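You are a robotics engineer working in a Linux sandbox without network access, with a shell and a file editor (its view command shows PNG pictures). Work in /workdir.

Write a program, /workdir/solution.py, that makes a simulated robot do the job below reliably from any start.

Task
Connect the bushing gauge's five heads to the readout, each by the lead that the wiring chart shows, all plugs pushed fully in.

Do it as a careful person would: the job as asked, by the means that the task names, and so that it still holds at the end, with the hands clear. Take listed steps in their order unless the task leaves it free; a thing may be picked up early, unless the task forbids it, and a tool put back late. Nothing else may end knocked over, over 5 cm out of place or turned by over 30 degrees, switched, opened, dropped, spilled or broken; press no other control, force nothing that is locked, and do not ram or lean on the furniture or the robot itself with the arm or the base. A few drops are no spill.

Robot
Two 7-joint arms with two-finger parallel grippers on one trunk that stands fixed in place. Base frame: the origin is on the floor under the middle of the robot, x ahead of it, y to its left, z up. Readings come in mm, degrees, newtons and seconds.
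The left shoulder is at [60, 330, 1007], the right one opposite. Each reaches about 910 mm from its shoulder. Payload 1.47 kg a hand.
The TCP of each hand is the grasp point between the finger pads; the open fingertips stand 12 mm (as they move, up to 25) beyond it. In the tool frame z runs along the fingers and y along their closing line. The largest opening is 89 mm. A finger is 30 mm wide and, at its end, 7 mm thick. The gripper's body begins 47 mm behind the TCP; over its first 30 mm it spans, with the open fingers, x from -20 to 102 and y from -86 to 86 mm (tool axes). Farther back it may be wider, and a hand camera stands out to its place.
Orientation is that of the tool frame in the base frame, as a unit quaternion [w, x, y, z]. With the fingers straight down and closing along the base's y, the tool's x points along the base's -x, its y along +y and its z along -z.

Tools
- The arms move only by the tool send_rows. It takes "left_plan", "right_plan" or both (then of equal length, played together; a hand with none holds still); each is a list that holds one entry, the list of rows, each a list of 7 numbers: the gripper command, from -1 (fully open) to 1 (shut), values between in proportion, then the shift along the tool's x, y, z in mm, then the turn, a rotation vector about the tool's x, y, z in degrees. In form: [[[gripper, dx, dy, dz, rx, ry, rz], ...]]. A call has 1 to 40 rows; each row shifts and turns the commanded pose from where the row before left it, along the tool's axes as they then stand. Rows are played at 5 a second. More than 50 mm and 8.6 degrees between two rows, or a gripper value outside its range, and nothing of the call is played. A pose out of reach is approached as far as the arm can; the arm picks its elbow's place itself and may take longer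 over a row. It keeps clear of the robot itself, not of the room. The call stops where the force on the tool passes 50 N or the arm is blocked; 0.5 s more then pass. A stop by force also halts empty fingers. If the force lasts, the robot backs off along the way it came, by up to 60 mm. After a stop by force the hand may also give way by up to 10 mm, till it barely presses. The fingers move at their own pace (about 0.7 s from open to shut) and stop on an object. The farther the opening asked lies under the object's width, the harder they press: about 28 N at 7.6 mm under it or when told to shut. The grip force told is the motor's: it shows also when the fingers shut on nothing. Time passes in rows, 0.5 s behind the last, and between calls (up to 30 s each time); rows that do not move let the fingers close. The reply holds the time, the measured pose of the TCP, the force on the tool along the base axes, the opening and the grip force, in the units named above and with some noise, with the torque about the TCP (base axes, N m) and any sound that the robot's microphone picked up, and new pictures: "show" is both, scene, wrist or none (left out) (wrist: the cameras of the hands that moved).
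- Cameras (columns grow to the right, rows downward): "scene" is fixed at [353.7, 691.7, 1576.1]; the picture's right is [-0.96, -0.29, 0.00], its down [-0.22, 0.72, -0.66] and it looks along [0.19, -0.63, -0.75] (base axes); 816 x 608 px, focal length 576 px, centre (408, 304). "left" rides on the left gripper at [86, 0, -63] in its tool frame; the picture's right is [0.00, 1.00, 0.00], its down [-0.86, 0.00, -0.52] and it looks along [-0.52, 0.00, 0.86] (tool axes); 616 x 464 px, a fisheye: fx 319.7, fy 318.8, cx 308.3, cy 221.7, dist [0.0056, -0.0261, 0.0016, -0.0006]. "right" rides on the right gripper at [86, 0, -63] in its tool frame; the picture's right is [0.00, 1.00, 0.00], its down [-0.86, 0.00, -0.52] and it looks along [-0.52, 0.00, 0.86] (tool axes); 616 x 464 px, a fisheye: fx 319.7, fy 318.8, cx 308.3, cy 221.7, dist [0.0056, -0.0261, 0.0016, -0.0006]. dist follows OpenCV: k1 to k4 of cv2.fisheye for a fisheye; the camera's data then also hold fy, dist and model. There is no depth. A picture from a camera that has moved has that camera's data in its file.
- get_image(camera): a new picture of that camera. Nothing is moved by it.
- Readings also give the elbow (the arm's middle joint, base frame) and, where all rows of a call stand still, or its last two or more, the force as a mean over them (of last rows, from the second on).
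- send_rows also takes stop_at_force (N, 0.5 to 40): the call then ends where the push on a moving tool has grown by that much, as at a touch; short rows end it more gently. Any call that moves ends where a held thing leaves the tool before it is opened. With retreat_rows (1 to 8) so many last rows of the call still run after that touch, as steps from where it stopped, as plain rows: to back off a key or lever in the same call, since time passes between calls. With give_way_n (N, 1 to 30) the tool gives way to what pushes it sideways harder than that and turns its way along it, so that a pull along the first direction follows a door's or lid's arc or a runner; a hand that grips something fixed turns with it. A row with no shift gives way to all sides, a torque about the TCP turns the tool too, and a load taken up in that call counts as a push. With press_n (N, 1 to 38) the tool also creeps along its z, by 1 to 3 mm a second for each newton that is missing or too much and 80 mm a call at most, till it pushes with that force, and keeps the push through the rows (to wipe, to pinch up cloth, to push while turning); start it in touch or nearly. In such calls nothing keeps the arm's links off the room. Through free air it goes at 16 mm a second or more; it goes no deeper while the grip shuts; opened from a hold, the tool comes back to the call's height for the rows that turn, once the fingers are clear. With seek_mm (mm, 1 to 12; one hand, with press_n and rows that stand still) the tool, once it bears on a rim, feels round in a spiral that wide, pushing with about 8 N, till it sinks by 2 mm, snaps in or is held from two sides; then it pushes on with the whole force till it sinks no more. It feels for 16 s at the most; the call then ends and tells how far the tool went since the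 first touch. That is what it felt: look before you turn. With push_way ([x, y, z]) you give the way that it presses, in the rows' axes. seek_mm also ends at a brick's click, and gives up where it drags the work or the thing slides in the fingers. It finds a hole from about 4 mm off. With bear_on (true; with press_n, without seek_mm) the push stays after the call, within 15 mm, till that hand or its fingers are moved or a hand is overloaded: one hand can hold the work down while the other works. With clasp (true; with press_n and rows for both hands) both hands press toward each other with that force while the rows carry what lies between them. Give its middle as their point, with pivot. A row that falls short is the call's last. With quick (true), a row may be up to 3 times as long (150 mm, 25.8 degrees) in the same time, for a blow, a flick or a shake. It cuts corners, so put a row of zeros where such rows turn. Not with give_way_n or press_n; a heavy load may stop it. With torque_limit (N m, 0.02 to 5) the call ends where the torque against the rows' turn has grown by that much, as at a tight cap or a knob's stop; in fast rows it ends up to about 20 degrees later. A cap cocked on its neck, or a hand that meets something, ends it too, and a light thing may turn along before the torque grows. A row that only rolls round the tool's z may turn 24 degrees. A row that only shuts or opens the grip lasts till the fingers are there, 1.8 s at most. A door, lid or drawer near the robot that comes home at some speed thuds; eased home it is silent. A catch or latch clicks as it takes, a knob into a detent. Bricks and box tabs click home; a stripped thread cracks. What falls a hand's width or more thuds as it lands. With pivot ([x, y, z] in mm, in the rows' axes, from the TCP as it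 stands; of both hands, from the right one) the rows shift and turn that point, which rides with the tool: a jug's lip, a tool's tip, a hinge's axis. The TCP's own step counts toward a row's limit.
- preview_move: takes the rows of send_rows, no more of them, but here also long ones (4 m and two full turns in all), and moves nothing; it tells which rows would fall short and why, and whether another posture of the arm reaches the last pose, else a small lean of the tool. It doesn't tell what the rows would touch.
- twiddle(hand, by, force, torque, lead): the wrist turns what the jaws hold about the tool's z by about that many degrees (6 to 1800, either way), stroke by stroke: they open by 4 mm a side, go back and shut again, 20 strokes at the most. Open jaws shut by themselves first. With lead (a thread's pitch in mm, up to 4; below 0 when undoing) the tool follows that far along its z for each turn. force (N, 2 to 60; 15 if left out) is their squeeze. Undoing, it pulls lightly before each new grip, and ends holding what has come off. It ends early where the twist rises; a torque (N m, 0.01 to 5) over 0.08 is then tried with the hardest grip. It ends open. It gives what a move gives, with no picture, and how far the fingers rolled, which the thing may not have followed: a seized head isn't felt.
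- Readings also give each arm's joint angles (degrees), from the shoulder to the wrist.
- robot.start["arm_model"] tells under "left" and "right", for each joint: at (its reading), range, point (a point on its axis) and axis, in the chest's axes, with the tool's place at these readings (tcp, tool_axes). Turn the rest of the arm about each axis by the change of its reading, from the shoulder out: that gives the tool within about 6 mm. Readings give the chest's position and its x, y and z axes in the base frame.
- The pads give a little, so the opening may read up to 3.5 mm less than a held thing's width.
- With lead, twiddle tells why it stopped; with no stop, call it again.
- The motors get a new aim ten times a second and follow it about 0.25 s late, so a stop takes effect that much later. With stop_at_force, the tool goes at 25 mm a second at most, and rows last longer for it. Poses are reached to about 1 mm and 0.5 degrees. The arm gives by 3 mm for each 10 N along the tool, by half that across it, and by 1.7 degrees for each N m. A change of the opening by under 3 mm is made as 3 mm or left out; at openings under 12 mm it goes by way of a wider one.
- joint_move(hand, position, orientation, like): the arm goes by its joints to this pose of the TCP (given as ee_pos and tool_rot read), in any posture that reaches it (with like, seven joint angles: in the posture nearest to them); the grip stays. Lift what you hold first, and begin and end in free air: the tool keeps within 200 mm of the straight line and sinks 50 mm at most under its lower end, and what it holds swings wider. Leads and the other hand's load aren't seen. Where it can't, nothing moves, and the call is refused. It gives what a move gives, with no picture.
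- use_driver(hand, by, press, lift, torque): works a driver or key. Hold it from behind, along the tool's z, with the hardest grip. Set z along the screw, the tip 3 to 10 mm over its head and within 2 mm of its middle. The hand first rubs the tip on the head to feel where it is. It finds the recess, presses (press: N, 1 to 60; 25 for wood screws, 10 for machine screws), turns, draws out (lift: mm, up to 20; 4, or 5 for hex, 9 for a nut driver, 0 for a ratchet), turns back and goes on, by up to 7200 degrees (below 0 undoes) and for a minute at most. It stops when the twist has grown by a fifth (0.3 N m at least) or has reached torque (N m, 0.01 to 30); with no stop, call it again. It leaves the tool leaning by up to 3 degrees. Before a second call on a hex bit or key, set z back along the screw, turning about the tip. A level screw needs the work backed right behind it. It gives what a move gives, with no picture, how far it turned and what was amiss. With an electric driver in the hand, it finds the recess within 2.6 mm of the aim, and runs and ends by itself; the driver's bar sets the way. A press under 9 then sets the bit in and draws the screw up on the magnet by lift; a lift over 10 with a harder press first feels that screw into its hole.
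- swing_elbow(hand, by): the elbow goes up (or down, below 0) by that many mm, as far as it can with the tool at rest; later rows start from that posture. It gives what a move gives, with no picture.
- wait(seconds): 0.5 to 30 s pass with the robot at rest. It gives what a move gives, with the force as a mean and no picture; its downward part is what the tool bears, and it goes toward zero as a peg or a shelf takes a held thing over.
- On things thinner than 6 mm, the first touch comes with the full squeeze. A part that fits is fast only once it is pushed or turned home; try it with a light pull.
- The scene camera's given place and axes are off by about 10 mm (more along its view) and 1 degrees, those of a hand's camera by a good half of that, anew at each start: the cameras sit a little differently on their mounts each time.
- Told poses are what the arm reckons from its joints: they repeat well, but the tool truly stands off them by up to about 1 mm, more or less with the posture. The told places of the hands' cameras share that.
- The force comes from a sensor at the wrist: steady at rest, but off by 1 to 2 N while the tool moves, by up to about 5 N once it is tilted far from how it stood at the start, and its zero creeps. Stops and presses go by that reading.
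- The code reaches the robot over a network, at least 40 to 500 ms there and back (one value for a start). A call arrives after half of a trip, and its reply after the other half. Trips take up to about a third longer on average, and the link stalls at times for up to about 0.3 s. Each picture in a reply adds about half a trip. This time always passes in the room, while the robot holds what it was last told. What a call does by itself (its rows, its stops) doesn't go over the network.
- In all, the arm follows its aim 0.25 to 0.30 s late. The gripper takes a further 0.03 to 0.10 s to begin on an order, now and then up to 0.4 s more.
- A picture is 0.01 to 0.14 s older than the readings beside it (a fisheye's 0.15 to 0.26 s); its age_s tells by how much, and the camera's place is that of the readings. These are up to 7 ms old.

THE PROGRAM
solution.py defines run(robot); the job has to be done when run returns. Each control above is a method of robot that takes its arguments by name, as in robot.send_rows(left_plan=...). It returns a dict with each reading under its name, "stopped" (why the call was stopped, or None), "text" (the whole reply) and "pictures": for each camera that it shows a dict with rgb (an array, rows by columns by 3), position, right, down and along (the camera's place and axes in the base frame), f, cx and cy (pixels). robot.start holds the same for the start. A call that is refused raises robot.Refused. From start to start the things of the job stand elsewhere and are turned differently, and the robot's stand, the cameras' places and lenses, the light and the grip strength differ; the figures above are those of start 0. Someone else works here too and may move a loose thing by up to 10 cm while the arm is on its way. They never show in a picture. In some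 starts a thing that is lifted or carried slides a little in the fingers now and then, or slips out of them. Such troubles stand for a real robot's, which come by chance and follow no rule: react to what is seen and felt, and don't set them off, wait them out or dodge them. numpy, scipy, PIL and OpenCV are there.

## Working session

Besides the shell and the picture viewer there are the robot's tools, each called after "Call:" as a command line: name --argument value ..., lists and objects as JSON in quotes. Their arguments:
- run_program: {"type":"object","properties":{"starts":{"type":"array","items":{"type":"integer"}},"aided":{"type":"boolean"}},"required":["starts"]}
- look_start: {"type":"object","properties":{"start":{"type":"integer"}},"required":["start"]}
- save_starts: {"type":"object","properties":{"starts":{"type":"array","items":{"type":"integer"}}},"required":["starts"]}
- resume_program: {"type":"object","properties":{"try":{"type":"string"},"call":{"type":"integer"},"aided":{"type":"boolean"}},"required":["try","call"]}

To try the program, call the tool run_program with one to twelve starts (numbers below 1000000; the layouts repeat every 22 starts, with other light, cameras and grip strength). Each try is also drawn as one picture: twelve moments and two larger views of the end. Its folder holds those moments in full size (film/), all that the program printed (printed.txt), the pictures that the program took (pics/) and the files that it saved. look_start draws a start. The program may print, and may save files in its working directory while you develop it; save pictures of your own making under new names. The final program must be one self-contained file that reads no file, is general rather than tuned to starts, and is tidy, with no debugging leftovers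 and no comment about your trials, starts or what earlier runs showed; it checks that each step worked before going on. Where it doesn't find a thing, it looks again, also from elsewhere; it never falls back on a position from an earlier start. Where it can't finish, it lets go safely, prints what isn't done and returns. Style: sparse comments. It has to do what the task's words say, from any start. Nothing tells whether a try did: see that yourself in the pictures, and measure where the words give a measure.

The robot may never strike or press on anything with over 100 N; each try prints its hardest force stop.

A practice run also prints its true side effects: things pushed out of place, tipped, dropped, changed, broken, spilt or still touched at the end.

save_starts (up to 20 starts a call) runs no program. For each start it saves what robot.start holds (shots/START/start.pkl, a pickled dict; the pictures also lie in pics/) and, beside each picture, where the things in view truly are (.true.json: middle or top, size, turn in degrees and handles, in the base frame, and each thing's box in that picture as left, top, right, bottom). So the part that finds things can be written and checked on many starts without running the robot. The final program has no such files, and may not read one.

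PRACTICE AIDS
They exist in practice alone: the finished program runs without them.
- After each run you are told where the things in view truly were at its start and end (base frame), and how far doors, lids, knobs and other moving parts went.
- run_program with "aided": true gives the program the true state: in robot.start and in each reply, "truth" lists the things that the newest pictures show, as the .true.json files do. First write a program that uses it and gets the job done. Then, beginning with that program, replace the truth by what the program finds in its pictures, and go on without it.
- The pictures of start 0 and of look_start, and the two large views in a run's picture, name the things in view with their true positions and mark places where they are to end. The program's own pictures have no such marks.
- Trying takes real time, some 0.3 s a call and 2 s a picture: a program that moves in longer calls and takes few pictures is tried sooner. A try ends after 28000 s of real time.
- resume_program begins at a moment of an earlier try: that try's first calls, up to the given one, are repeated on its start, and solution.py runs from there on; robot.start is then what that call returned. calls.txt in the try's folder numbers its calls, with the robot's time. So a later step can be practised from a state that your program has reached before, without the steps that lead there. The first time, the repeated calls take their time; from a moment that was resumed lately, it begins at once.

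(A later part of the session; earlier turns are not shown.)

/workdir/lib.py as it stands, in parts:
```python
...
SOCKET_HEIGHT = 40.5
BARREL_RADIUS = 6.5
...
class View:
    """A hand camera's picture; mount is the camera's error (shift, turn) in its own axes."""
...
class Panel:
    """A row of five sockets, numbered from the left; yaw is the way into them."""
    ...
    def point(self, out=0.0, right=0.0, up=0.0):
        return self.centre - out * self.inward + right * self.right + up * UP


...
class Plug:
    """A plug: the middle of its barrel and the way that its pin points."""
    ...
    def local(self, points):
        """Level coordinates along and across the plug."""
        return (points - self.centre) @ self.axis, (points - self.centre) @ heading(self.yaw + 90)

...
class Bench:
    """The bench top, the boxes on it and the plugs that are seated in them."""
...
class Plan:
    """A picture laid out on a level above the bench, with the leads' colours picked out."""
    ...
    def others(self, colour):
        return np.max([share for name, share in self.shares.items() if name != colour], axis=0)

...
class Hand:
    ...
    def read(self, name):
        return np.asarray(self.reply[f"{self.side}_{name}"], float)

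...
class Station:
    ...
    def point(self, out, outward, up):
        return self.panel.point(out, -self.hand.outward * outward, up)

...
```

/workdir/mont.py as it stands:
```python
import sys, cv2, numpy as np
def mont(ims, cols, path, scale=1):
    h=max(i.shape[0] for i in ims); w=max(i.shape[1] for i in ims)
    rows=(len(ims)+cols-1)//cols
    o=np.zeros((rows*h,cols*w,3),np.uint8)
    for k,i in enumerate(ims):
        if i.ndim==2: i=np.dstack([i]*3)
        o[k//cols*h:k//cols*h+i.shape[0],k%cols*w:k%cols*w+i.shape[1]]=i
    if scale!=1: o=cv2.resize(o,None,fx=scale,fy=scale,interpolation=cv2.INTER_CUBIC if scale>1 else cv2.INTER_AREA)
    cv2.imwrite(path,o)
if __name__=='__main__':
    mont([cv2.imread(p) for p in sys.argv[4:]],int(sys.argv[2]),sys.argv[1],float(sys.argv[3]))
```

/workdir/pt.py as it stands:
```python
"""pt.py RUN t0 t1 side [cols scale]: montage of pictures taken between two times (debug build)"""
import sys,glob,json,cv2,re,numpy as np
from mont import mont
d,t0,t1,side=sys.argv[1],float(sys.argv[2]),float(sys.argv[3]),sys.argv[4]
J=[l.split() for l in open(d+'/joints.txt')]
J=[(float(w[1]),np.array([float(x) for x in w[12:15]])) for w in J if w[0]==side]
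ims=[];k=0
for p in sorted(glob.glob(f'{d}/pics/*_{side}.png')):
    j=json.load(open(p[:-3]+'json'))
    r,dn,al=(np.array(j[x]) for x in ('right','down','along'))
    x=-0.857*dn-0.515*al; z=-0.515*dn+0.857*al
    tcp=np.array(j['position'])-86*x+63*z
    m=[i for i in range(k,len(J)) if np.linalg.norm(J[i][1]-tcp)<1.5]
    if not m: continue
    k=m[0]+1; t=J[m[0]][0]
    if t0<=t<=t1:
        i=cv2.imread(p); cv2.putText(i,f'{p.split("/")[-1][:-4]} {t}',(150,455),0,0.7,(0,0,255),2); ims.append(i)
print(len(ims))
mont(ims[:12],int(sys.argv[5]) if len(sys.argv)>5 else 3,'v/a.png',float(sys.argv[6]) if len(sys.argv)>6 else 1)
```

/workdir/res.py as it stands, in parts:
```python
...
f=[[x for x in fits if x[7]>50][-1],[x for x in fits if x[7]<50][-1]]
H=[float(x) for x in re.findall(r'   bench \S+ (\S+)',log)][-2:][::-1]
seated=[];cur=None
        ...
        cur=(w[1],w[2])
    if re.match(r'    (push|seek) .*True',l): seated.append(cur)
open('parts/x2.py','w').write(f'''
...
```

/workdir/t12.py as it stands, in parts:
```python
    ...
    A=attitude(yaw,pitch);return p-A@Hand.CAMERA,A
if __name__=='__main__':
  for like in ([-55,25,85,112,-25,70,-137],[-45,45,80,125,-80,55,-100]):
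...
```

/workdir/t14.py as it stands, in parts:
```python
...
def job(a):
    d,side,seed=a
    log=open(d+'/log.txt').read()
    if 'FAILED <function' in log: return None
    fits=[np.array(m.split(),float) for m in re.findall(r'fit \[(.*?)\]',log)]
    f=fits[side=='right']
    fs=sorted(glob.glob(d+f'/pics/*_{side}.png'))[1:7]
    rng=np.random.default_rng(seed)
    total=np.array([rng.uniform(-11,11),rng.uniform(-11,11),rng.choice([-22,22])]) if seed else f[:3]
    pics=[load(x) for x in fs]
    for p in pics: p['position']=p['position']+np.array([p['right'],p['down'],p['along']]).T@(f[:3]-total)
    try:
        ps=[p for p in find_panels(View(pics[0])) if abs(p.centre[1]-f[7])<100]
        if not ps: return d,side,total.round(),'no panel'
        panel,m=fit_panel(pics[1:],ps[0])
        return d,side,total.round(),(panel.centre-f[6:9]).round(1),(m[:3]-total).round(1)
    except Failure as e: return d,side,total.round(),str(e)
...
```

```bash
cd /workdir && python pt.py runs/033_start10 630 830 right 4 0.8; grep -n "^==\|FAILED\|tug\|grasp\|regrip\|grip short\|close" runs/033_start10/log.txt | sed -n '/r.* white/,$p' | tail -90 | cut -c1-220
```

```text
21
464:== readout white 631.8 try 1 missing set()
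469:   grasp [ 509.7 -176.9  746.8] 318 cost 68.3 off 19 lean 0.0 18.0 4.6
472:   tug white [ 510. -177.  747.] [551.  28. 747.] -132 [-87.  -0.  -0.] [45. 50.  0.]
478:    grip short 5.0 0.0 [ 1.1 -0.7  2.1]
479:   FAILED the fingers missed the white cord
494:== readout white 665.9 try 2 missing set()
498:   grasp [ 509.7 -177.2  746.8] 317 cost 70.7 off 19 lean 0.0 18.0 4.6
501:   tug white [ 510. -177.  747.] [530.   6. 747.] -156 [-80.  -0.  -0.] [60. 27.  0.]
507:    grip short 4.2 0.0 [0.3 1.5 0.6]
508:   FAILED the fingers missed the white cord
523:== readout white 699.9 try 3 missing set()
527:   grasp [ 509.  -176.3  746.8] 318 cost 60.0 off 19 lean 0.0 18.0 4.6
530:   tug white [ 509. -176.  747.] [430. -81. 747.] -78 [90.  0.  0.] [-11.  54.   0.]
536:    grip short 0.1 3.6 [ 0.4  0.  -0.1]
555:== readout white 746.3 try 4 missing set()
559:   grasp [ 503.6 -161.6  746.8] 282 cost 2.8 off -8.0 lean 0.0 22.0 4.6
561:    close (array([0.5, 0.4]), np.float64(-0.4), 0.05)
567:    grip short 0.2 12.8 [ 1.2 -0.6  2.5]
568:   regrip at [ 459.9 -171.   746.8] 282
570:   FAILED the right hand was stopped in row 4 (right hand): the force on the tool changed by as much as was asked; the commanded pose now lies on the row's line, as far along as the tool got
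588:== readout white 780.9 try 5 missing set()
592:   grasp [ 502.3 -162.5  746.8] 282 cost 85.0 off 19 lean 0.0 18.0 4.6
595:   tug white [ 502. -163.  747.] [556.   2. 747.] 24 [-90.  -0.  -0.] [70. 31.  0.]
601:    grip short 0.2 3.6 [0.5 0.2 0.1]
620:== readout white 826.7 try 6 missing set()
624:   grasp [ 493.1 -142.2  746.8] 277 cost 2.8 off -8.0 lean 0.0 22.0 4.6
626:    close (array([ 2. , -0.2]), np.float64(-0.2), 0.1)
632:    grip short 2.8 2.9 [ 0.3 -1.2  6.9]
633:   FAILED the fingers missed the white plug
648:== readout white 853.5 try 7 missing set()
652:   grasp [ 492.2 -143.3  746.8] 277 cost 2.7 off -8.0 lean 0.0 22.0 4.6
654:    close (array([1.1, 0.5]), np.float64(-0.5), 0.11)
660:    grip short 2.5 12.4 [0.3 0.2 2.3]
661:   regrip at [ 438.8 -155.3  746.8] 277
663:   FAILED the right hand was stopped in row 6 (right hand): the force on the tool changed by as much as was asked; the commanded pose now lies on the row's line, as far along as the tool got
681:== readout white 888.9 try 8 missing set()
683:   tug white [ 491. -141.  747.] [504.   3. 747.] -138 [-57.  -0.  -0.] [62. 56.  0.]
689:    grip short 0.1 3.6 [ 0.6 -0.3 -0.2]
708:== readout white 932.3 try 9 missing set()
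712:   grasp [446.  -77.2 746.8] 251 cost 28.3 off 19 lean 0.0 18.0 4.6
715:   tug white [446. -77. 747.] [507.  58. 747.] -156 [-80.  -0.  -0.] [82. 36.  0.]
721:    grip short 0.0 3.1 [ 0.5 -0.2 -0.2]
740:== readout white 983.8 try 10 missing set()
744:   grasp [447.4 -58.3 746.8] 241 cost 27.9 off 19 lean 0.0 18.0 4.6
747:   tug white [447. -58. 747.] [493.  38. 747.] -102 [-2. -0. -0.] [19. 88.  0.]
753:    grip short 0.2 2.9 [0.2 0.  0.1]
774:== readout white 1034.6 try 11 missing set()
780:   grasp [473.4  -6.5 746.8] 263 cost 26.7 off 19 lean 0.0 18.0 4.6
783:   tug white [473.  -7. 747.] [506. 141. 747.] -126 [-56.  -0.  -0.] [59. 81.  0.]
786:   FAILED the right hand did not reach [506. 141. 787.]
800:== readout white 1061.3 try 12 missing set()
806:   grasp [473.5  -6.8 746.8] 263 cost 27.6 off 19 lean 0.0 18.0 4.6
809:   tug white [474.  -7. 747.] [504. 138. 747.] -120 [-47.  -0.  -0.] [52. 90.  0.]
812:   FAILED the right hand did not reach [504. 138. 787.]
```

View /workdir/v/a.png

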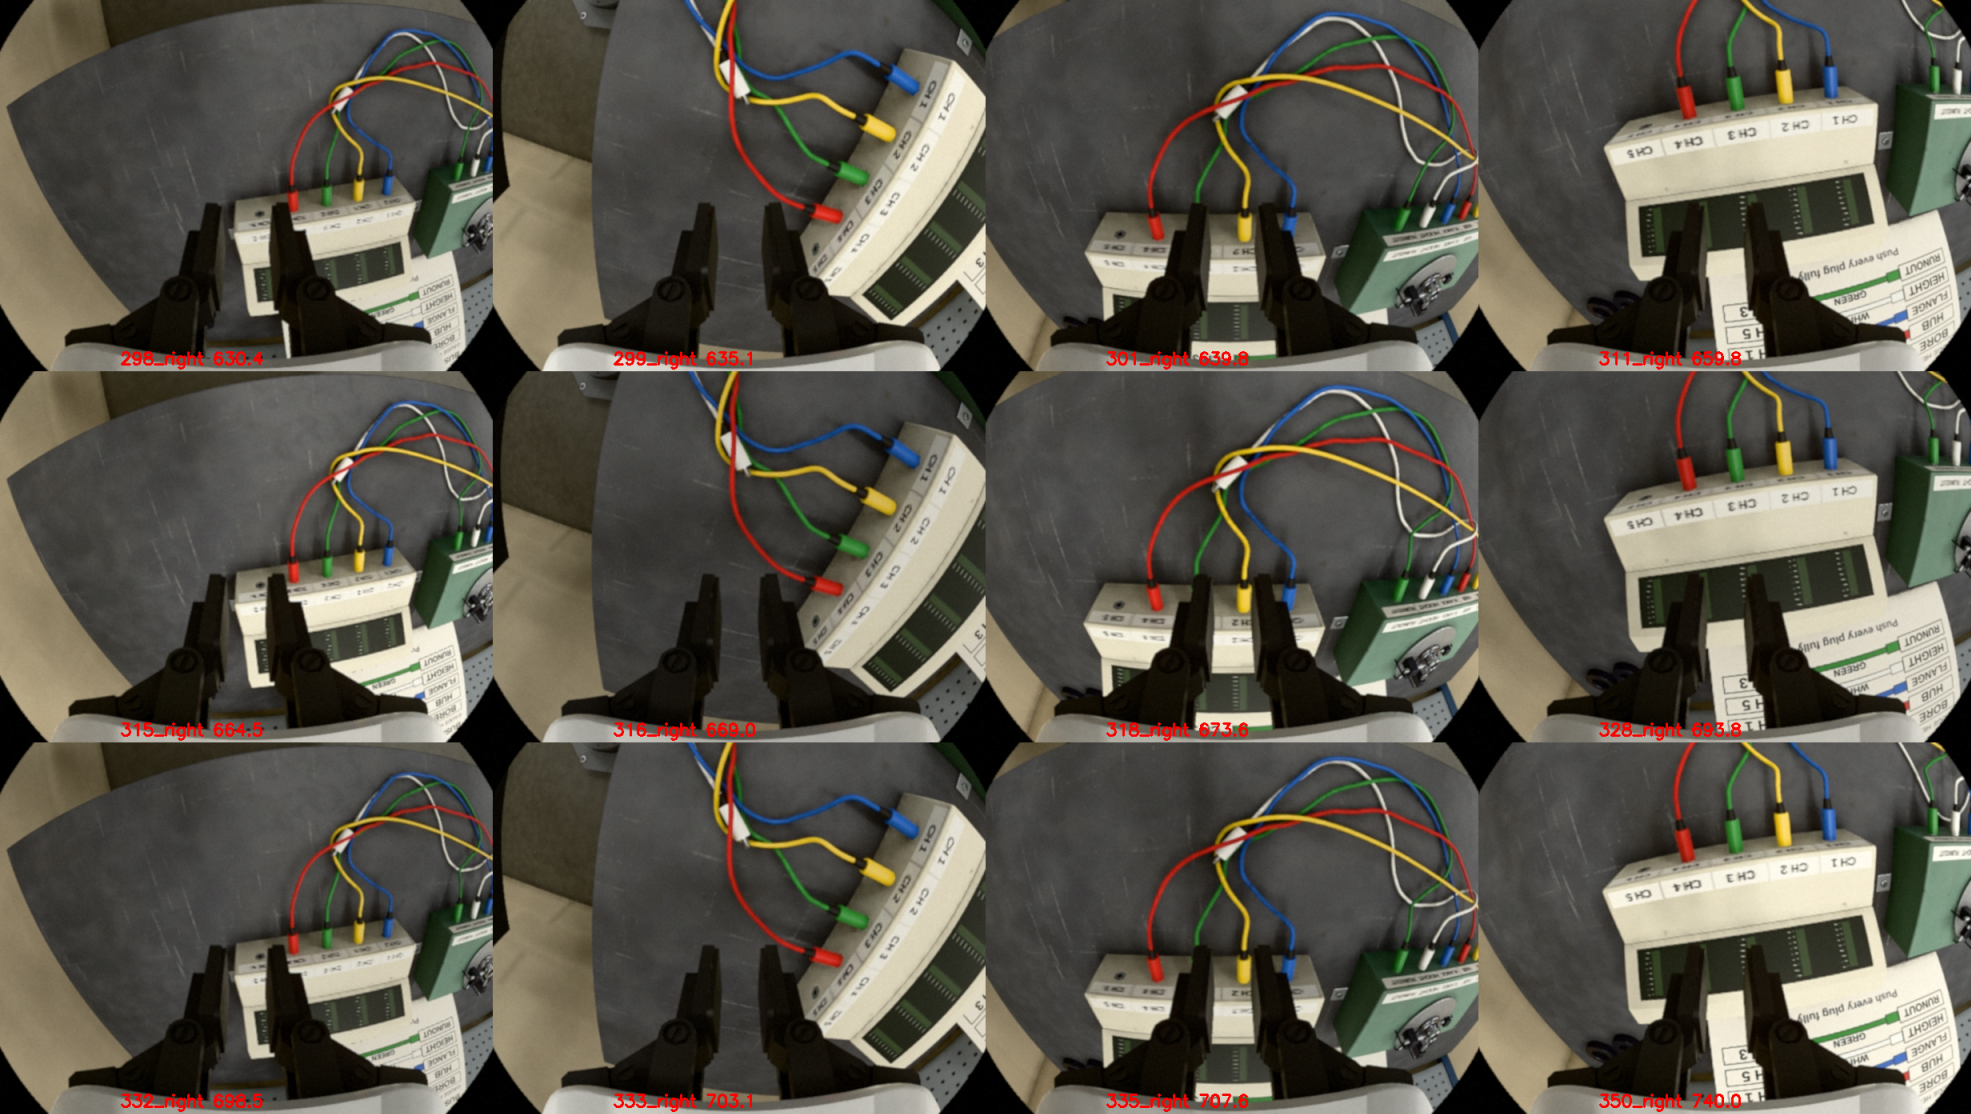

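View /workdir/runs/033_start10/film.png

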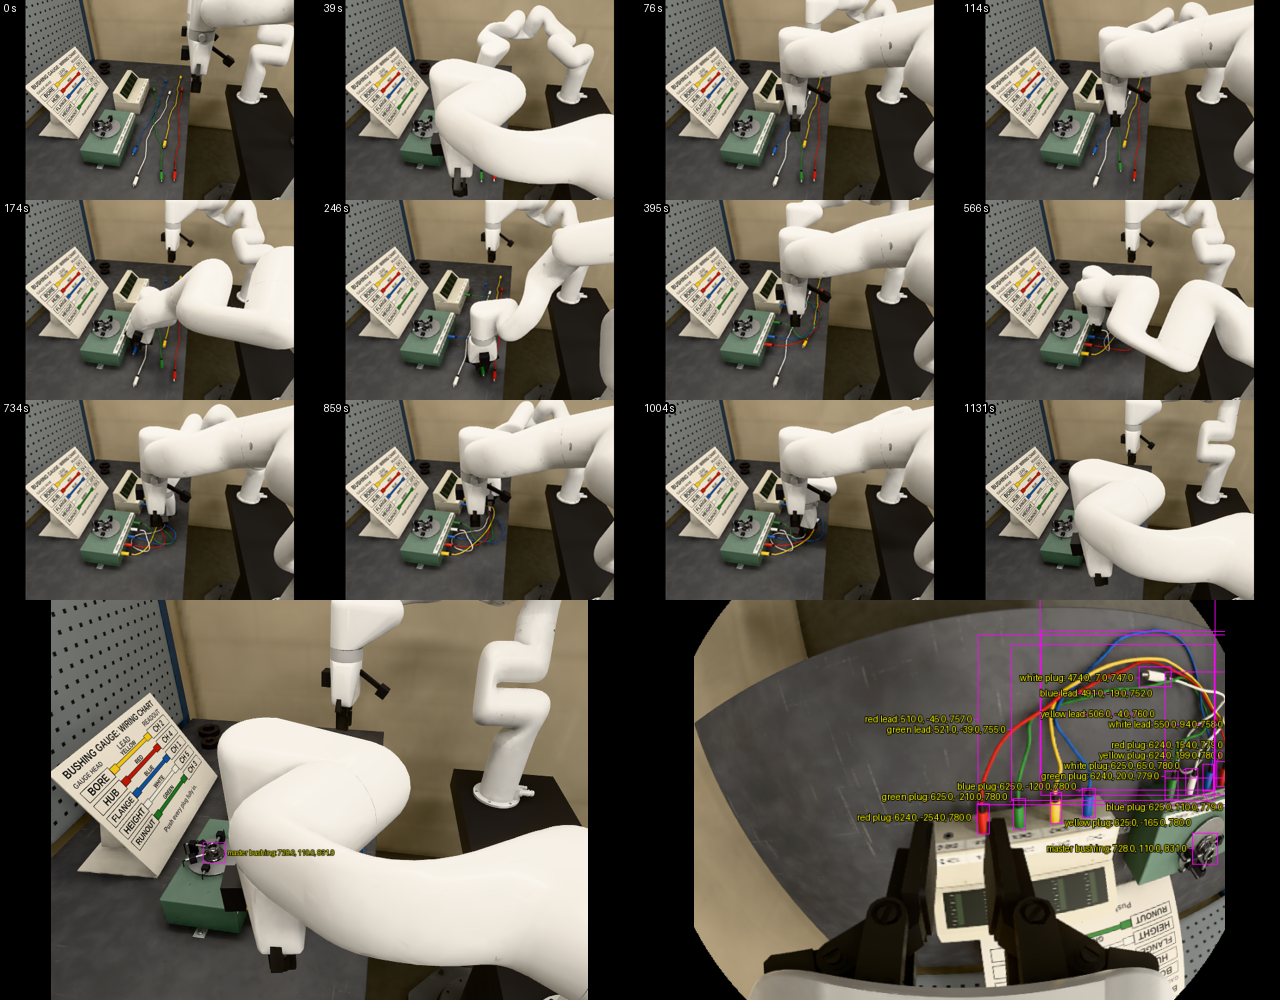

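```bash
cd /workdir && ls runs | sed 's/_start.*//' | uniq -c | tr '\n' ' '; echo; cat check.py; grep -n "order harm" runs/033_start10/log.txt | cut -c1-420 | head -10; du -sh runs
```

```text
      1 003       1 004       1 005       1 006       1 007       1 008       6 009       1 010       1 011       1 012       4 013       4 014       1 015       1 016       4 017       6 018       6 019       6 020       1 021       1 022       1 023       7 024       3 025       3 026       8 027      10 028       8 029       1 030       1 031       6 032       4 033 
import sys,glob,re
args=[a for a in sys.argv[1:] if not a.startswith('-')]
for d in args:
    print('#####',d)
    out=[]
    for l in open(d+'/log.txt'):
        if re.match(r'      (mv|grip|jm|[a-z]+ \[)',l): continue
        l=l.rstrip().replace('np.float64','').replace('np.float32','').replace('array','')
        if '-v' in sys.argv: print(l[:420]); continue
        if l.startswith('=='):
            w=l.split(); out.append('\n'+w[1][0]+'-'+w[2]+' '+w[3]+('' if l.endswith('set()') else ' MISSING '+l.split('missing')[1]))
        elif l.startswith('   grasp'):
            m=re.search(r'\[(.*?)\] (\S+) cost (\S+) off (\S+) lean (\S+) (\S+) (\S+)',l); p=[round(float(x)) for x in m[1].split()]
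            out.append(f' ({p[0]},{p[1]},{m[2]})'+(f' c{m[3]} o{m[4]} l{m[5]} r{m[7]}' if float(m[3])>0.3 else ''))
        elif l.startswith('    grip short'):
            w=l.split()
            if abs(float(w[2]))>1 or not 12<float(w[3])<13.5: out.append(f' short{w[2]}/w{w[3]}')
        elif l.startswith('    push'):
            w=l.split()
            if w[1]=='30' : out.append(' push30 '+w[2]+w[-1])
        elif l.startswith('    first'): out.append(' ft'+l.split()[2])
        elif l.startswith('    inspect'):
            m=re.search(r'\[\s*(\S+?)\s*,',l); out.append(('\n' if not out[-1].startswith(' i:') else '')+' i:'+l.split()[1][0]+(m[1] if m else 'None')); out[-1]=out[-1].replace('\n','') 
        elif l.startswith('   regrip'): out.append(' regrip')
        elif l.startswith('   roll'): out.append(' ROLL')
        elif re.match(r'\s*(FAILED|STOPPED|tug|seek|push again|close hidden|close None|JOINT)',l): out.append(' ['+l.strip()[:110]+']')
    print(''.join(out).strip())
57:   order harm 4.97 [('g', 'yellow', [484.0, 96.0], 88), ('g', 'red', [426.0, 242.0], 92), ('g', 'blue', [602.0, 153.0], 85), ('g', 'white', [562.0, 287.0], 86), ('g', 'green', [473.0, 252.0], 101), ('r', 'yellow', [462.0, -494.0], 267), ('r', 'red', [444.0, -348.0], 272), ('r', 'blue', [555.0, -435.0], 272), ('r', 'white', [513.0, -297.0], 266), ('r', 'green', [610.0, -317.0], 288)]
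116:   order harm 4.42 [('g', 'yellow', [484.0, 96.0], 88), ('g', 'red', [426.0, 242.0], 92), ('g', 'blue', [601.0, 152.0], 85), ('g', 'white', [561.0, 287.0], 86), ('g', 'green', [480.0, 200.0], 102), ('r', 'yellow', [462.0, -494.0], 267), ('r', 'red', [444.0, -348.0], 271), ('r', 'blue', [553.0, -434.0], 272), ('r', 'white', [512.0, -297.0], 266)]
172:   order harm 2.88 [('g', 'yellow', [484.0, 96.0], 88), ('g', 'red', [426.0, 242.0], 92), ('g', 'white', [561.0, 287.0], 86), ('g', 'green', [471.0, 230.0], 107), ('r', 'yellow', [462.0, -494.0], 268), ('r', 'red', [444.0, -347.0], 271), ('r', 'blue', [548.0, -392.0], 275), ('r', 'white', [512.0, -297.0], 266)]
215:   order harm 2.73 [('g', 'yellow', [483.0, 96.0], 88), ('g', 'red', [426.0, 242.0], 91), ('g', 'white', [561.0, 287.0], 86), ('r', 'yellow', [461.0, -494.0], 267), ('r', 'red', [444.0, -347.0], 272), ('r', 'blue', [549.0, -393.0], 275), ('r', 'white', [512.0, -297.0], 266)]
257:   order harm 1.5 [('g', 'yellow', [483.0, 96.0], 89), ('g', 'white', [561.0, 287.0], 86), ('r', 'yellow', [461.0, -494.0], 267), ('r', 'red', [443.0, -335.0], 272), ('r', 'blue', [549.0, -393.0], 275), ('r', 'white', [512.0, -297.0], 266)]
298:   order harm 1.35 [('g', 'yellow', [483.0, 96.0], 74), ('g', 'white', [561.0, 287.0], 86), ('r', 'yellow', [462.0, -493.0], 267), ('r', 'red', [443.0, -334.0], 272), ('r', 'white', [512.0, -297.0], 266)]
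338:   order harm 1.2 [('g', 'yellow', [477.0, 87.0], 82), ('g', 'white', [560.0, 305.0], 93), ('r', 'red', [443.0, -331.0], 272), ('r', 'white', [533.0, -230.0], 311)]
389:   order harm 1.0 [('g', 'white', [563.0, 315.0], 102), ('r', 'red', [454.0, -270.0], 256), ('r', 'white', [511.0, -175.0], 317)]
427:   order harm 1.0 [('r', 'red', [456.0, -271.0], 255), ('r', 'white', [511.0, -175.0], 318)]
463:   order harm 0.0 [('r', 'white', [511.0, -175.0], 321)]
2.9G	runs
```

```bash
cd /workdir && cat parts/p1.py | sed -n 1,140p; cat mk; nproc; free -g | head -2
```

```text
"""Wire the bushing gauge's five heads to the readout as the wiring chart shows.

Lengths are in mm, angles in degrees and forces in N, all in the base frame.
"""
import contextlib
import itertools

import cv2
import numpy as np
from scipy import ndimage
from scipy.optimize import least_squares, linear_sum_assignment
from scipy.spatial.transform import Rotation

UP = np.array([0.0, 0.0, 1.0])
FINGERS_DOWN = np.diag([-1.0, 1.0, -1.0])
COLOURS = ("red", "yellow", "green", "blue", "white")

BENCH_HEIGHT = 740.0  # nominal; each hand feels for the true height
SOCKET_PITCH = 45.0
SOCKET_HEIGHT = 40.5
BARREL_RADIUS = 6.5
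BARREL_HALF = 15.0
BOOT_END = -25.0  # along a plug, from the middle of its barrel
PIN_END = 24.5
CORD_THICKNESS = 4.6
FINGER_REACH = 25.0  # fingertips beyond the TCP when nearly shut
MAX_OPENING = 89.0


def dbg(*a): print(*a, file=open('log.txt', 'a'))  #DBG
np.set_printoptions(suppress=True, linewidth=200)  #DBG
class Failure(Exception):
    """A step that did not work."""


def unit(v):
    return v / np.linalg.norm(v, axis=-1, keepdims=True)


def heading(yaw):
    return np.array([np.cos(np.radians(yaw)), np.sin(np.radians(yaw)), 0.0])


def yaw_of(v):
    return float(np.degrees(np.arctan2(v[1], v[0])))


def wrap(angle):
    return (angle + 180.0) % 360.0 - 180.0


def attitude(yaw=0.0, pitch=0.0, roll=0.0):
    """Tool axes: fingers down and camera behind, then rolled, pitched forward and yawed."""
    return Rotation.from_euler("ZYX", [yaw, -pitch, roll], degrees=True).as_matrix() @ FINGERS_DOWN


def disc(radius):
    y, x = np.ogrid[-int(radius):int(radius) + 1, -int(radius):int(radius) + 1]
    return (x * x + y * y <= radius * radius).astype(np.uint8)


# ---------------------------------------------------------------- pictures

class View:
    """A hand camera's picture; mount is the camera's error (shift, turn) in its own axes."""

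    def __init__(self, picture, mount=np.zeros(6)):
        self.picture = picture
        self.rgb = np.ascontiguousarray(picture["rgb"], np.float32)
        axes = np.array([picture["right"], picture["down"], picture["along"]], float).T
        self.position = np.asarray(picture["position"], float) + axes @ mount[:3]
        self.axes = axes @ Rotation.from_rotvec(mount[3:], degrees=True).as_matrix()
        self.focal = np.array([picture["f"], picture["fy"]])
        self.centre = np.array([picture["cx"], picture["cy"]])

    def project(self, points):
        p = (np.asarray(points, float) - self.position) @ self.axes
        radius = np.hypot(p[..., 0], p[..., 1]) + 1e-9
        angle = np.minimum(np.arctan2(radius, p[..., 2]), 1.5)
        k, a = self.picture["dist"], angle * angle
        bent = angle * (1 + a * (k[0] + a * (k[1] + a * (k[2] + a * k[3]))))
        return self.centre + self.focal * p[..., :2] * (bent / radius)[..., None]

    def sample(self, points):
        return cv2.remap(self.rgb, self.project(points).astype(np.float32), None, cv2.INTER_LINEAR)


def grid(centre, right, down, width, height, step):
    """Points on a rectangle in space, laid out like a picture."""
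    u = np.arange(-round(width / 2 / step), round(width / 2 / step) + 1) * step
    v = np.arange(-round(height / 2 / step), round(height / 2 / step) + 1) * step
    return centre + u[None, :, None] * right + v[:, None, None] * down


# ---------------------------------------------------------------- sockets

class Panel:
    """A row of five sockets, numbered from the left; yaw is the way into them."""

    def __init__(self, centre, yaw):
        self.centre, self.yaw = np.asarray(centre, float), yaw
        self.inward, self.right = heading(yaw), heading(yaw - 90)
        self.sockets = self.centre + np.arange(-2, 3)[:, None] * SOCKET_PITCH * self.right

    def point(self, out=0.0, right=0.0, up=0.0):
        return self.centre - out * self.inward + right * self.right + up * UP


def hole_contrast(grey, step):
    """How much each place looks like a dark hole with a lighter nut all round it."""
    n = int(6 / step) + 1
    y, x = np.mgrid[-n:n + 1, -n:n + 1] * step
    radius, sector = np.hypot(x, y), np.floor(np.arctan2(y, x) / (np.pi / 4)) % 8

    def mean(mask):
        return np.log(cv2.filter2D(grey, -1, (mask / mask.sum()).astype(np.float32)).clip(0) + 10)

    ring = np.array([mean((radius > 3.6) & (radius < 5.8) & (sector == k)) for k in range(8)])
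    return (ring.min(0) + ring.mean(0)) / 2 - mean(radius < 2.0) - 0.5 * ring.std(0)


def find_panels(view):
    """Rows of five evenly spaced holes on upright faces ahead of the camera, best first."""
    ahead = unit(view.axes[:, 2] * [1, 1, 0])
    rows = []
    for distance in (170, 220, 285, 370):
        middle = view.position + distance * ahead
        middle[2] = BENCH_HEIGHT + SOCKET_HEIGHT
        points = grid(middle, np.cross(ahead, UP), -UP, 2.4 * distance, 0.3 * distance + 40, 0.7)
        score = hole_contrast(view.sample(points).mean(2), 0.7)
        peaks = np.argwhere((score == ndimage.maximum_filter(score, 15)) & (score > 0.08))
        peaks = peaks[np.argsort(-score[tuple(peaks.T)])[:70]]
        strength = np.minimum(score[tuple(peaks.T)], 0.6)
        rays = points[tuple(peaks.T)] - view.position
        level = rays / -rays[:, 2:]
        for i, j in itertools.combinations(range(len(peaks)), 2):
            span = level[j] - level[i]
            drop = 4 * SOCKET_PITCH / np.linalg.norm(span)
            centre = drop * (level[i] + level[j]) / 2
            if abs(unit(span) @ ahead) > 0.5 or not 0.8 < centre @ ahead / distance < 1.25:
#!/bin/bash
cd /workdir; python build.py -l p1 p2 p2b p3 p4 p5 p6; python build.py "$@" p1 p2 p2b p3 p4 p5 p6; python -m pyflakes solution.py 2>/dev/null; python -c "import solution"
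2
               total        used        free      shared  buff/cache   available
Mem:               3           0           3           0           0           3
```

```bash
cd /workdir && cat > ex1.py <<'EOF'
"""extract, for every step of every run, the loose plugs and how cluttered they are"""
import sys,glob,json,cv2,re,pickle,ast,numpy as np
import lib
from lib import *
lib.dbg=lambda *a:None
def load(p):
    j=json.load(open(p[:-3]+'json')); j['rgb']=cv2.imread(p)[...,::-1].copy(); return j
def setup(d):
    log=open(d+'/log.txt').read()
    fits=[[float(x) for x in m.split()] for m in re.findall(r'fit \[(.*?)\]',log,re.S)]
    f=[[x for x in fits if x[7]>50][-1],[x for x in fits if x[7]<50][-1]]
    H=[float(x) for x in re.findall(r'   bench \S+ (\S+)',log)][-2:][::-1]
    panels=[Panel([x[6],x[7],h+SOCKET_HEIGHT],x[9]) for x,h in zip(f,H)]
    return log,f,H,panels
def timed(d,side):
    J=[l.split() for l in open(d+'/joints.txt')]
    J=[(float(w[1]),np.array([float(x) for x in w[12:15]])) for w in J if w[0]==side]
    out=[];k=0
    for p in sorted(glob.glob(f'{d}/pics/*_{side}.png')):
        j=json.load(open(p[:-3]+'json'))
        r,dn,al=(np.array(j[x]) for x in ('right','down','along'))
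        x=-0.857*dn-0.515*al; z=-0.515*dn+0.857*al
        tcp=np.array(j['position'])-86*x+63*z
        m=next((i for i in range(k,len(J)) if np.linalg.norm(J[i][1]-tcp)<1.5),None)
        if m is None: continue
        k=m+1; out.append((J[m][0],p,np.array(j['position'])))
    return out
SOCK=[dict(zip(['yellow','red','blue','white','green'],k)) for k in ([0,1,2,3,4],[1,3,0,4,2])]
def steps(d):
    log,f,H,panels=setup(d)
    L=log.splitlines(); S=[]; 
    for i,l in enumerate(L):
        if l.startswith('   order harm'):
            ends=ast.literal_eval(l[l.index('[('):])
            w=next(x for x in L[i:] if x.startswith('==')).split()
            nxt=next((k for k in range(i+3,len(L)) if L[k].startswith('==')),len(L))
            body='\n'.join(L[i:nxt])
            S.append(dict(ends={(s,c):(p,y) for s,c,p,y in ends},first=(w[1][0],w[2]),t=float(w[3]),
                          ok=bool(re.search(r'    (push|seek) .*True',body)),cost=[float(x) for x in re.findall(r'cost (\S+) off',body)],
                          fail=re.findall(r'FAILED (.*)',body),tug='   tug' in body))
    return S,f,H,panels
if __name__=='__main__':
    try: D=pickle.load(open('steps.pkl','rb'))
    except FileNotFoundError: D={}
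    for d in sys.argv[1:]:
        if d in D: continue
        try: S,f,H,panels=steps(d)
        except Exception as e: print(d,'skip',repr(e)); continue
        if len(S)<8: continue
        pics=[timed(d,'left'),timed(d,'right')]
        for s in S:
            s['clutter']={}; s['pic']={}
            for k,name in enumerate('gr'):
                eye=panels[k].point(220,-(1 if k==0 else -1)*70,260)
                c=[p for p in pics[k] if s['t']-40<p[0]<=s['t']+0.1 and np.linalg.norm(p[2]-eye)<12]
                mine=[e for e in s['ends'] if e[0]==name]
                if not c or not mine: continue
                s['pic'][name]=c[-1][1]
                view=View(load(c[-1][1]),np.array(f[k][:6])); bench=Bench(panels,H[k],{})
                for e in mine:
                    p,yaw=s['ends'][e]; plug=Plug(e[1],[*p,H[k]+BARREL_RADIUS],yaw)
                    try: plan=Plan(view,bench,plug.centre,0,200,200,1.0)
                    except Failure: continue
                    al,ac=plug.local(plan.points); o=plan.others(e[1])>0.5
                    o&=~((al>13)&(al<29)&(abs(ac)<4))
                    s['clutter'][e]=(int((o&(al>-25)&(al<15)&(abs(ac)<5)).sum()),int((o&(al>-24)&(al<8)&(abs(ac)<19.5)).sum()))
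        D[d]=(S,[(p.centre,p.yaw) for p in panels],f,H); print(d,len(S),flush=True)
    pickle.dump(D,open('steps.pkl','wb'))
EOF
time python ex1.py $(ls -d runs/0{17,18,19,20,24,25,26,27,28,29,33}_*) 2>&1 | tr '\n' ';'
```

```text
Traceback (most recent call last):;  File "/workdir/ex1.py", line 50, in <module>;    pics=[timed(d,'left'),timed(d,'right')];          ~~~~~^^^^^^^^^^;  File "/workdir/ex1.py", line 16, in timed;    J=[l.split() for l in open(d+'/joints.txt')];                          ~~~~^^^^^^^^^^^^^^^^^;FileNotFoundError: [Errno 2] No such file or directory: 'runs/017_start0/joints.txt';
real	0m0.642s
user	0m0.654s
sys	0m0.069s
```

```bash
cd /workdir && time python ex1.py $(for d in runs/0{18,19,20,24,25,26,27,28,29,33}_*; do [ -f $d/joints.txt ] && [ -f $d/log.txt ] && echo $d; done) 2>&1 | tr '\n' ';'
```

```text
runs/025_start11 19;runs/025_start6 18;runs/026_start10 22;runs/026_start15 17;runs/026_start6 28;runs/027_start44 10;runs/027_start45 13;runs/027_start47 10;runs/027_start48 11;runs/027_start49 13;runs/027_start50 10;runs/027_start51 11;runs/027_start52 10;runs/028_start53 10;runs/028_start54 10;runs/028_start55 10;runs/028_start56 10;runs/028_start57 10;runs/028_start58 11;runs/028_start59 10;runs/028_start60 10;runs/028_start62 10;runs/028_start63 10;runs/029_start64 10;runs/029_start65 10;runs/029_start68 10;runs/029_start72 11;runs/029_start76 10;runs/029_start77 10;runs/029_start80 13;runs/029_start83 11;runs/033_start1 11;runs/033_start10 21;runs/033_start23 10;runs/033_start67 12;
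real	1m6.486s
user	1m1.187s
sys	0m0.907s
```

```bash
cd /workdir && ls -d runs/0{18,19,20,24}_* | tr '\n' ' '; cat > ex2.py <<'EOF'
import pickle,numpy as np,matplotlib; matplotlib.use('Agg'); import matplotlib.pyplot as plt
from ex1 import SOCK
D=pickle.load(open('steps.pkl','rb'))
def frame(panels,name,p):
    k='gr'.index(name); c,yaw=panels[k]; return ((p[1]-c[1])*(1 if k==0 else -1), c[0]-p[0])
def home(name,colour):
    k='gr'.index(name); return (2-SOCK[k][colour])*45*(1 if k==0 else -1)
rows=[]
for d,(S,panels,f,H) in D.items():
    if '025_' in d or '026_' in d: continue
    for a,b in zip(S,S[1:]):
        if not a['ok'] or a['first'] not in a['ends']: continue
        F=a['first']; second=(('r' if F[0]=='g' else 'g'),F[1]) not in a['ends']
        for e in b['ends']:
            if e not in a['ends'] or e[1]==F[1] or e not in a['clutter'] or e not in b['clutter']: continue
            mv=np.linalg.norm(np.subtract(a['ends'][e][0],b['ends'][e][0]))
            rows.append(dict(d=d,F=F,e=e,second=second,fp=frame(panels,F[0],a['ends'][F][0]),fh=home(*F),ep=frame(panels,F[0],a['ends'][e][0]),mv=mv,c0=a['clutter'][e],c1=b['clutter'][e]))
pickle.dump(rows,open('rows.pkl','wb'))
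print(len(rows))
for r in rows:
    if r['mv']>12 or r['c1'][0]-r['c0'][0]>25 or r['c1'][1]-r['c0'][1]>60:
        print(r['d'][5:],int(r['d'].split('start')[1])%22,'-'.join(r['F']),'2nd' if r['second'] else '1st',np.round(r['fp']),'->',r['fh'],'|','-'.join(r['e']),np.round(r['ep']),'mv',round(r['mv']),r['c0'],r['c1'])
EOF
python ex2.py
```

```text
runs/018_start12 runs/018_start3 runs/018_start5 runs/018_start6 runs/018_start8 runs/018_start9 runs/019_start12 runs/019_start13 runs/019_start14 runs/019_start16 runs/019_start17 runs/019_start28 runs/020_start18 runs/020_start20 runs/020_start21 runs/020_start23 runs/020_start24 runs/020_start39 runs/024_start26 runs/024_start32 runs/024_start33 runs/024_start37 runs/024_start41 runs/024_start42 runs/024_start61 Traceback (most recent call last):
  File "/workdir/ex2.py", line 1, in <module>
    import pickle,numpy as np,matplotlib; matplotlib.use('Agg'); import matplotlib.pyplot as plt
    ^^^^^^^^^^^^^^^^^^^^^^^^^^^^^^^^^^^^
ModuleNotFoundError: No module named 'matplotlib'
```

```bash
cd /workdir && sed -i 's/,matplotlib; .*$//' ex2.py && python ex2.py; ls runs/024_start26 runs/020_start18 | head -20
```

```text
534
027_start44 0 g-yellow 2nd [38. 47.] -> 90 | g-blue [83. 89.] mv 56 (0, 0) (0, 0)
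027_start45 1 g-green 2nd [ 90. 170.] -> -90 | g-white [ 60. 117.] mv 2 (0, 95) (1, 221)
027_start45 1 r-red 1st [ 77. 205.] -> 45 | g-white [-379.  119.] mv 1 (1, 221) (8, 326)
027_start47 3 r-blue 1st [124.  75.] -> -90 | g-white [-372.  146.] mv 1 (0, 0) (0, 62)
027_start47 3 r-yellow 1st [228.   6.] -> -45 | g-blue [-512.   48.] mv 30 (0, 0) (0, 0)
027_start48 4 g-yellow 2nd [11. 23.] -> 90 | g-blue [217.  42.] mv 12 (0, 0) (0, 0)
028_start54 10 r-blue 2nd [191.  88.] -> -90 | g-yellow [-306.  156.] mv 0 (33, 174) (61, 202)
028_start62 18 r-green 2nd [125. 125.] -> 0 | r-white [ 75. 145.] mv 13 (0, 39) (0, 0)
029_start64 20 r-blue 1st [249. 118.] -> -90 | r-green [67. 80.] mv 13 (2, 176) (0, 0)
029_start72 6 r-yellow 1st [181.  85.] -> -45 | r-red [ 45. 113.] mv 30 (20, 197) (0, 123)
029_start77 11 r-yellow 1st [220. 138.] -> -45 | g-blue [-514.   33.] mv 29 (0, 0) (0, 0)
029_start83 17 g-white 1st [187. 187.] -> -45 | g-yellow [41. 89.] mv 1 (3, 164) (65, 224)
033_start1 1 g-blue 2nd [228.  82.] -> 0 | g-red [119. 182.] mv 27 (0, 0) (0, 0)
033_start10 10 g-red 1st [132. 213.] -> 45 | g-yellow [-14. 156.] mv 0 (0, 0) (66, 208)
033_start10 10 r-yellow 1st [284. 178.] -> -45 | r-white [ 88. 128.] mv 70 (0, 0) (0, 0)
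033_start10 10 r-red 2nd [ 62. 184.] -> 45 | r-white [-34. 129.] mv 0 (59, 476) (152, 538)
033_start23 1 r-red 1st [ 78. 206.] -> 45 | g-white [-379.  118.] mv 1 (0, 184) (4, 263)
033_start23 1 g-blue 2nd [234.  76.] -> 0 | g-red [128. 177.] mv 20 (0, 0) (0, 0)
033_start67 1 g-green 1st [ 94. 169.] -> -90 | g-white [ 60. 115.] mv 0 (0, 152) (101, 222)
033_start67 1 g-blue 2nd [233.  79.] -> 0 | g-red [125. 180.] mv 19 (0, 0) (0, 0)
runs/020_start18:
calls.txt
film
film.png
log.txt
pics
printed.txt
solution.py

runs/024_start26:
calls.txt
film
film.png
log.txt
pics
printed.txt
solution.py
```

```bash
cd /workdir && cat > ex3.py <<'EOF'
import glob,pickle,numpy as np,cv2
from ex1 import *
LAY={}
for d in sorted(glob.glob('runs/0[12]*')):
    if d[5:8] in('021','022','023','025','026','030','031'): continue
    try: S,f,H,panels=steps(d)
    except Exception as e: continue
    if len(S)<10: continue
    n=int(d.split('start')[1])%22
    LAY.setdefault(n,[]).append((d,S,[(p.centre,p.yaw) for p in panels]))
pickle.dump(LAY,open('lay.pkl','wb'))
COL=dict(red=(40,40,230),yellow=(0,200,230),green=(40,170,40),blue=(230,100,20),white=(255,255,255))
tiles=[]
for n in sorted(LAY):
    d,S,P=max(LAY[n],key=lambda x:len(x[1][0]['ends']))
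    im=np.full((170,490,3),70,np.uint8); yc=(P[0][0][1]+P[1][0][1])/2; fx=P[0][0][0]
    px=lambda p:(int(245-(p[1]-yc)*0.48),int(25+(fx-p[0])*0.48))
    for k in (0,1):
        c=P[k][0]; cv2.rectangle(im,px((fx+50,c[1]+125)),px((fx,c[1]-125)),(140,140,140),-1)
        for col,s in SOCK[k].items(): cv2.circle(im,px((fx+8,c[1]-(s-2)*45)),4,COL[col],-1)
    cv2.line(im,px((fx-245,900)),px((fx-245,-900)),(0,0,0),1)
    E=S[0]['ends']
    for col in COL:
        if ('g',col) in E and ('r',col) in E: cv2.line(im,px(E['g',col][0]),px(E['r',col][0]),COL[col],1)
        for s in 'gr':
            if (s,col) in E: cv2.circle(im,px(E[s,col][0]),5,COL[col],-1)
    cv2.putText(im,str(n),(3,16),0,0.6,(255,255,255),2); cv2.rectangle(im,(0,0),(489,169),(0,0,0),1); tiles.append(im)
    for d,S,P in LAY[n]:
        print(n,d[5:],' '.join(s['first'][0]+s['first'][1][0]+('' if s['ok'] else '!')+(f"({max(s['cost']):.0f})" if s['cost'] and max(s['cost'])>3.5 else '') for s in S))
tiles+=[tiles[0]*0]*(-len(tiles)%4)
cv2.imwrite('v/a.png',np.vstack([np.hstack(tiles[i:i+4]) for i in range(0,len(tiles),4)]))
EOF
python ex3.py
```

```text
0 017_start0 gg gw rb gb(6) ry gy rr gr rg rw
0 027_start44 rw rb gw ry gg gy gb rr gr rg
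1 020_start23 gg rb ry rg rr rw gw gb gy gr
1 027_start45 rb ry rg gy gg rr rw gw!(21) gw!(35) gw!(39) gb gr gw
2 020_start24 rb ry rg gg gw!(22) gw! gw! gb gr gy(4) rw rr gw
2 029_start68 gb ry gy(4) rb rg gg gw gr rr(6) rw
3 018_start3 gg rb ry rg rr rw gw gb gr gy
3 027_start47 gg rb ry rg rr rw gw gb gr gy
4 024_start26 rb ry gy! gy gg rg gw gb rr gr rw
4 027_start48 rb ry gy! gy gg rg gw gb rr gr rw
5 018_start5 rb ry rg gg gw gb rr gr gy rw
5 027_start49 rb! rb! rb! ry rg gg gw gb rr gr gy rw rb
6 018_start6 gg rb gw gb!(48) gb!(48) gb! rw! rw ry gr gy rr rg gb
6 019_start28 gg rb gw gb!(21) gb rw ry gr gy rr rg
6 027_start50 gg gb gw rb ry gr gy rw rr rg
6 029_start72 gg gb gw rb ry rw! rw gy gr rr rg
7 017_start7 gg gw gb rb ry rg rr gr gy rw
7 027_start51 gg gw gb rb ry!(4) ry rg gy rr gr rw
8 018_start8 gg gw gb rb ry rg rr gr gy rw
8 027_start52 gg gw gb rb ry rg rr gr gy rw
9 017_start9 gg(7) gw rw ry gy gb rg rb rr gr
9 018_start9 gg(6) gw rb ry gb rg rr gr gy rw
9 028_start53 gg(4) gw rb ry gb rg rr gr gy rw
10 024_start32 gb gg gr rg rb ry gw gy rr rw
10 028_start54 gb gg rg gr rb ry gw gy rr rw
10 029_start76 rg gb gg rb gr ry gw gy rr rw
11 024_start33 gg rb ry rg gw gb gy rr gr rw
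11 028_start55 gg gw rb ry gb gy rg rr gr rw
11 029_start77 gg gw rb ry gb rg gy rr gr rw
12 019_start12 gg gw gb rb ry rg gy rr gr rw
12 028_start56 gg gw rb ry gb rg gy rr gr rw
13 019_start13 gg gw rb ry gb gy rg rr gr rw
13 028_start57 gg gw rb ry gb rg rr gr gy rw
14 019_start14 gg gw gb rb ry gy rg rr gr rw
14 028_start58 gg gw gb rw! rb ry gy rg rr gr rw
14 029_start80 gg gw rb gb ry gy rg rr gr rw! rw! rw! rw
15 024_start37 rb gw ry gb gy gg gr rg rr rw
15 028_start59 gg rb gw gb ry gy gr rg rr rw
16 019_start16 gg rb ry rg rw gw gb gr gy rr
16 028_start60 gg rb ry rg rw gw gb gr gy rr
17 019_start17 gg gw rb! rb! rb! ry gr gb gy rg rr rw rb! rb! rb! rb! rb! rb!
17 020_start39 gg gw rb! rb! rb! ry gy gr gb rg rr rw rb! rb! rb! rb! rb! rb!
17 024_start61 rb! gg gw rb(4) ry gr gb gy rg rr rw
17 029_start83 rb! rb gg gw ry gr gy gb rg rr rw
18 020_start18 rb gg gw gb ry!(20) ry(9) gr gy rg rr rw
18 028_start62 rb ry gb(5) gg gw gr gy rg rr rw
19 024_start41 gg gw gb rb ry rg gy gr rr rw
19 028_start63 gg gw gb rb ry rg gy gr rr rw
20 020_start20 gg gw rb gb! gb! gb! ry gy rg rr gr rw gb! gb
20 024_start42 rb ry gb gg gw rg rr gr gy rw
20 029_start64 rb ry rg gb gg gw rr gr gy rw
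21 020_start21 gg gw gb rb ry gr gy rg rr rw
21 029_start65 gg gw gb rb ry gr gy rg rr rw
```

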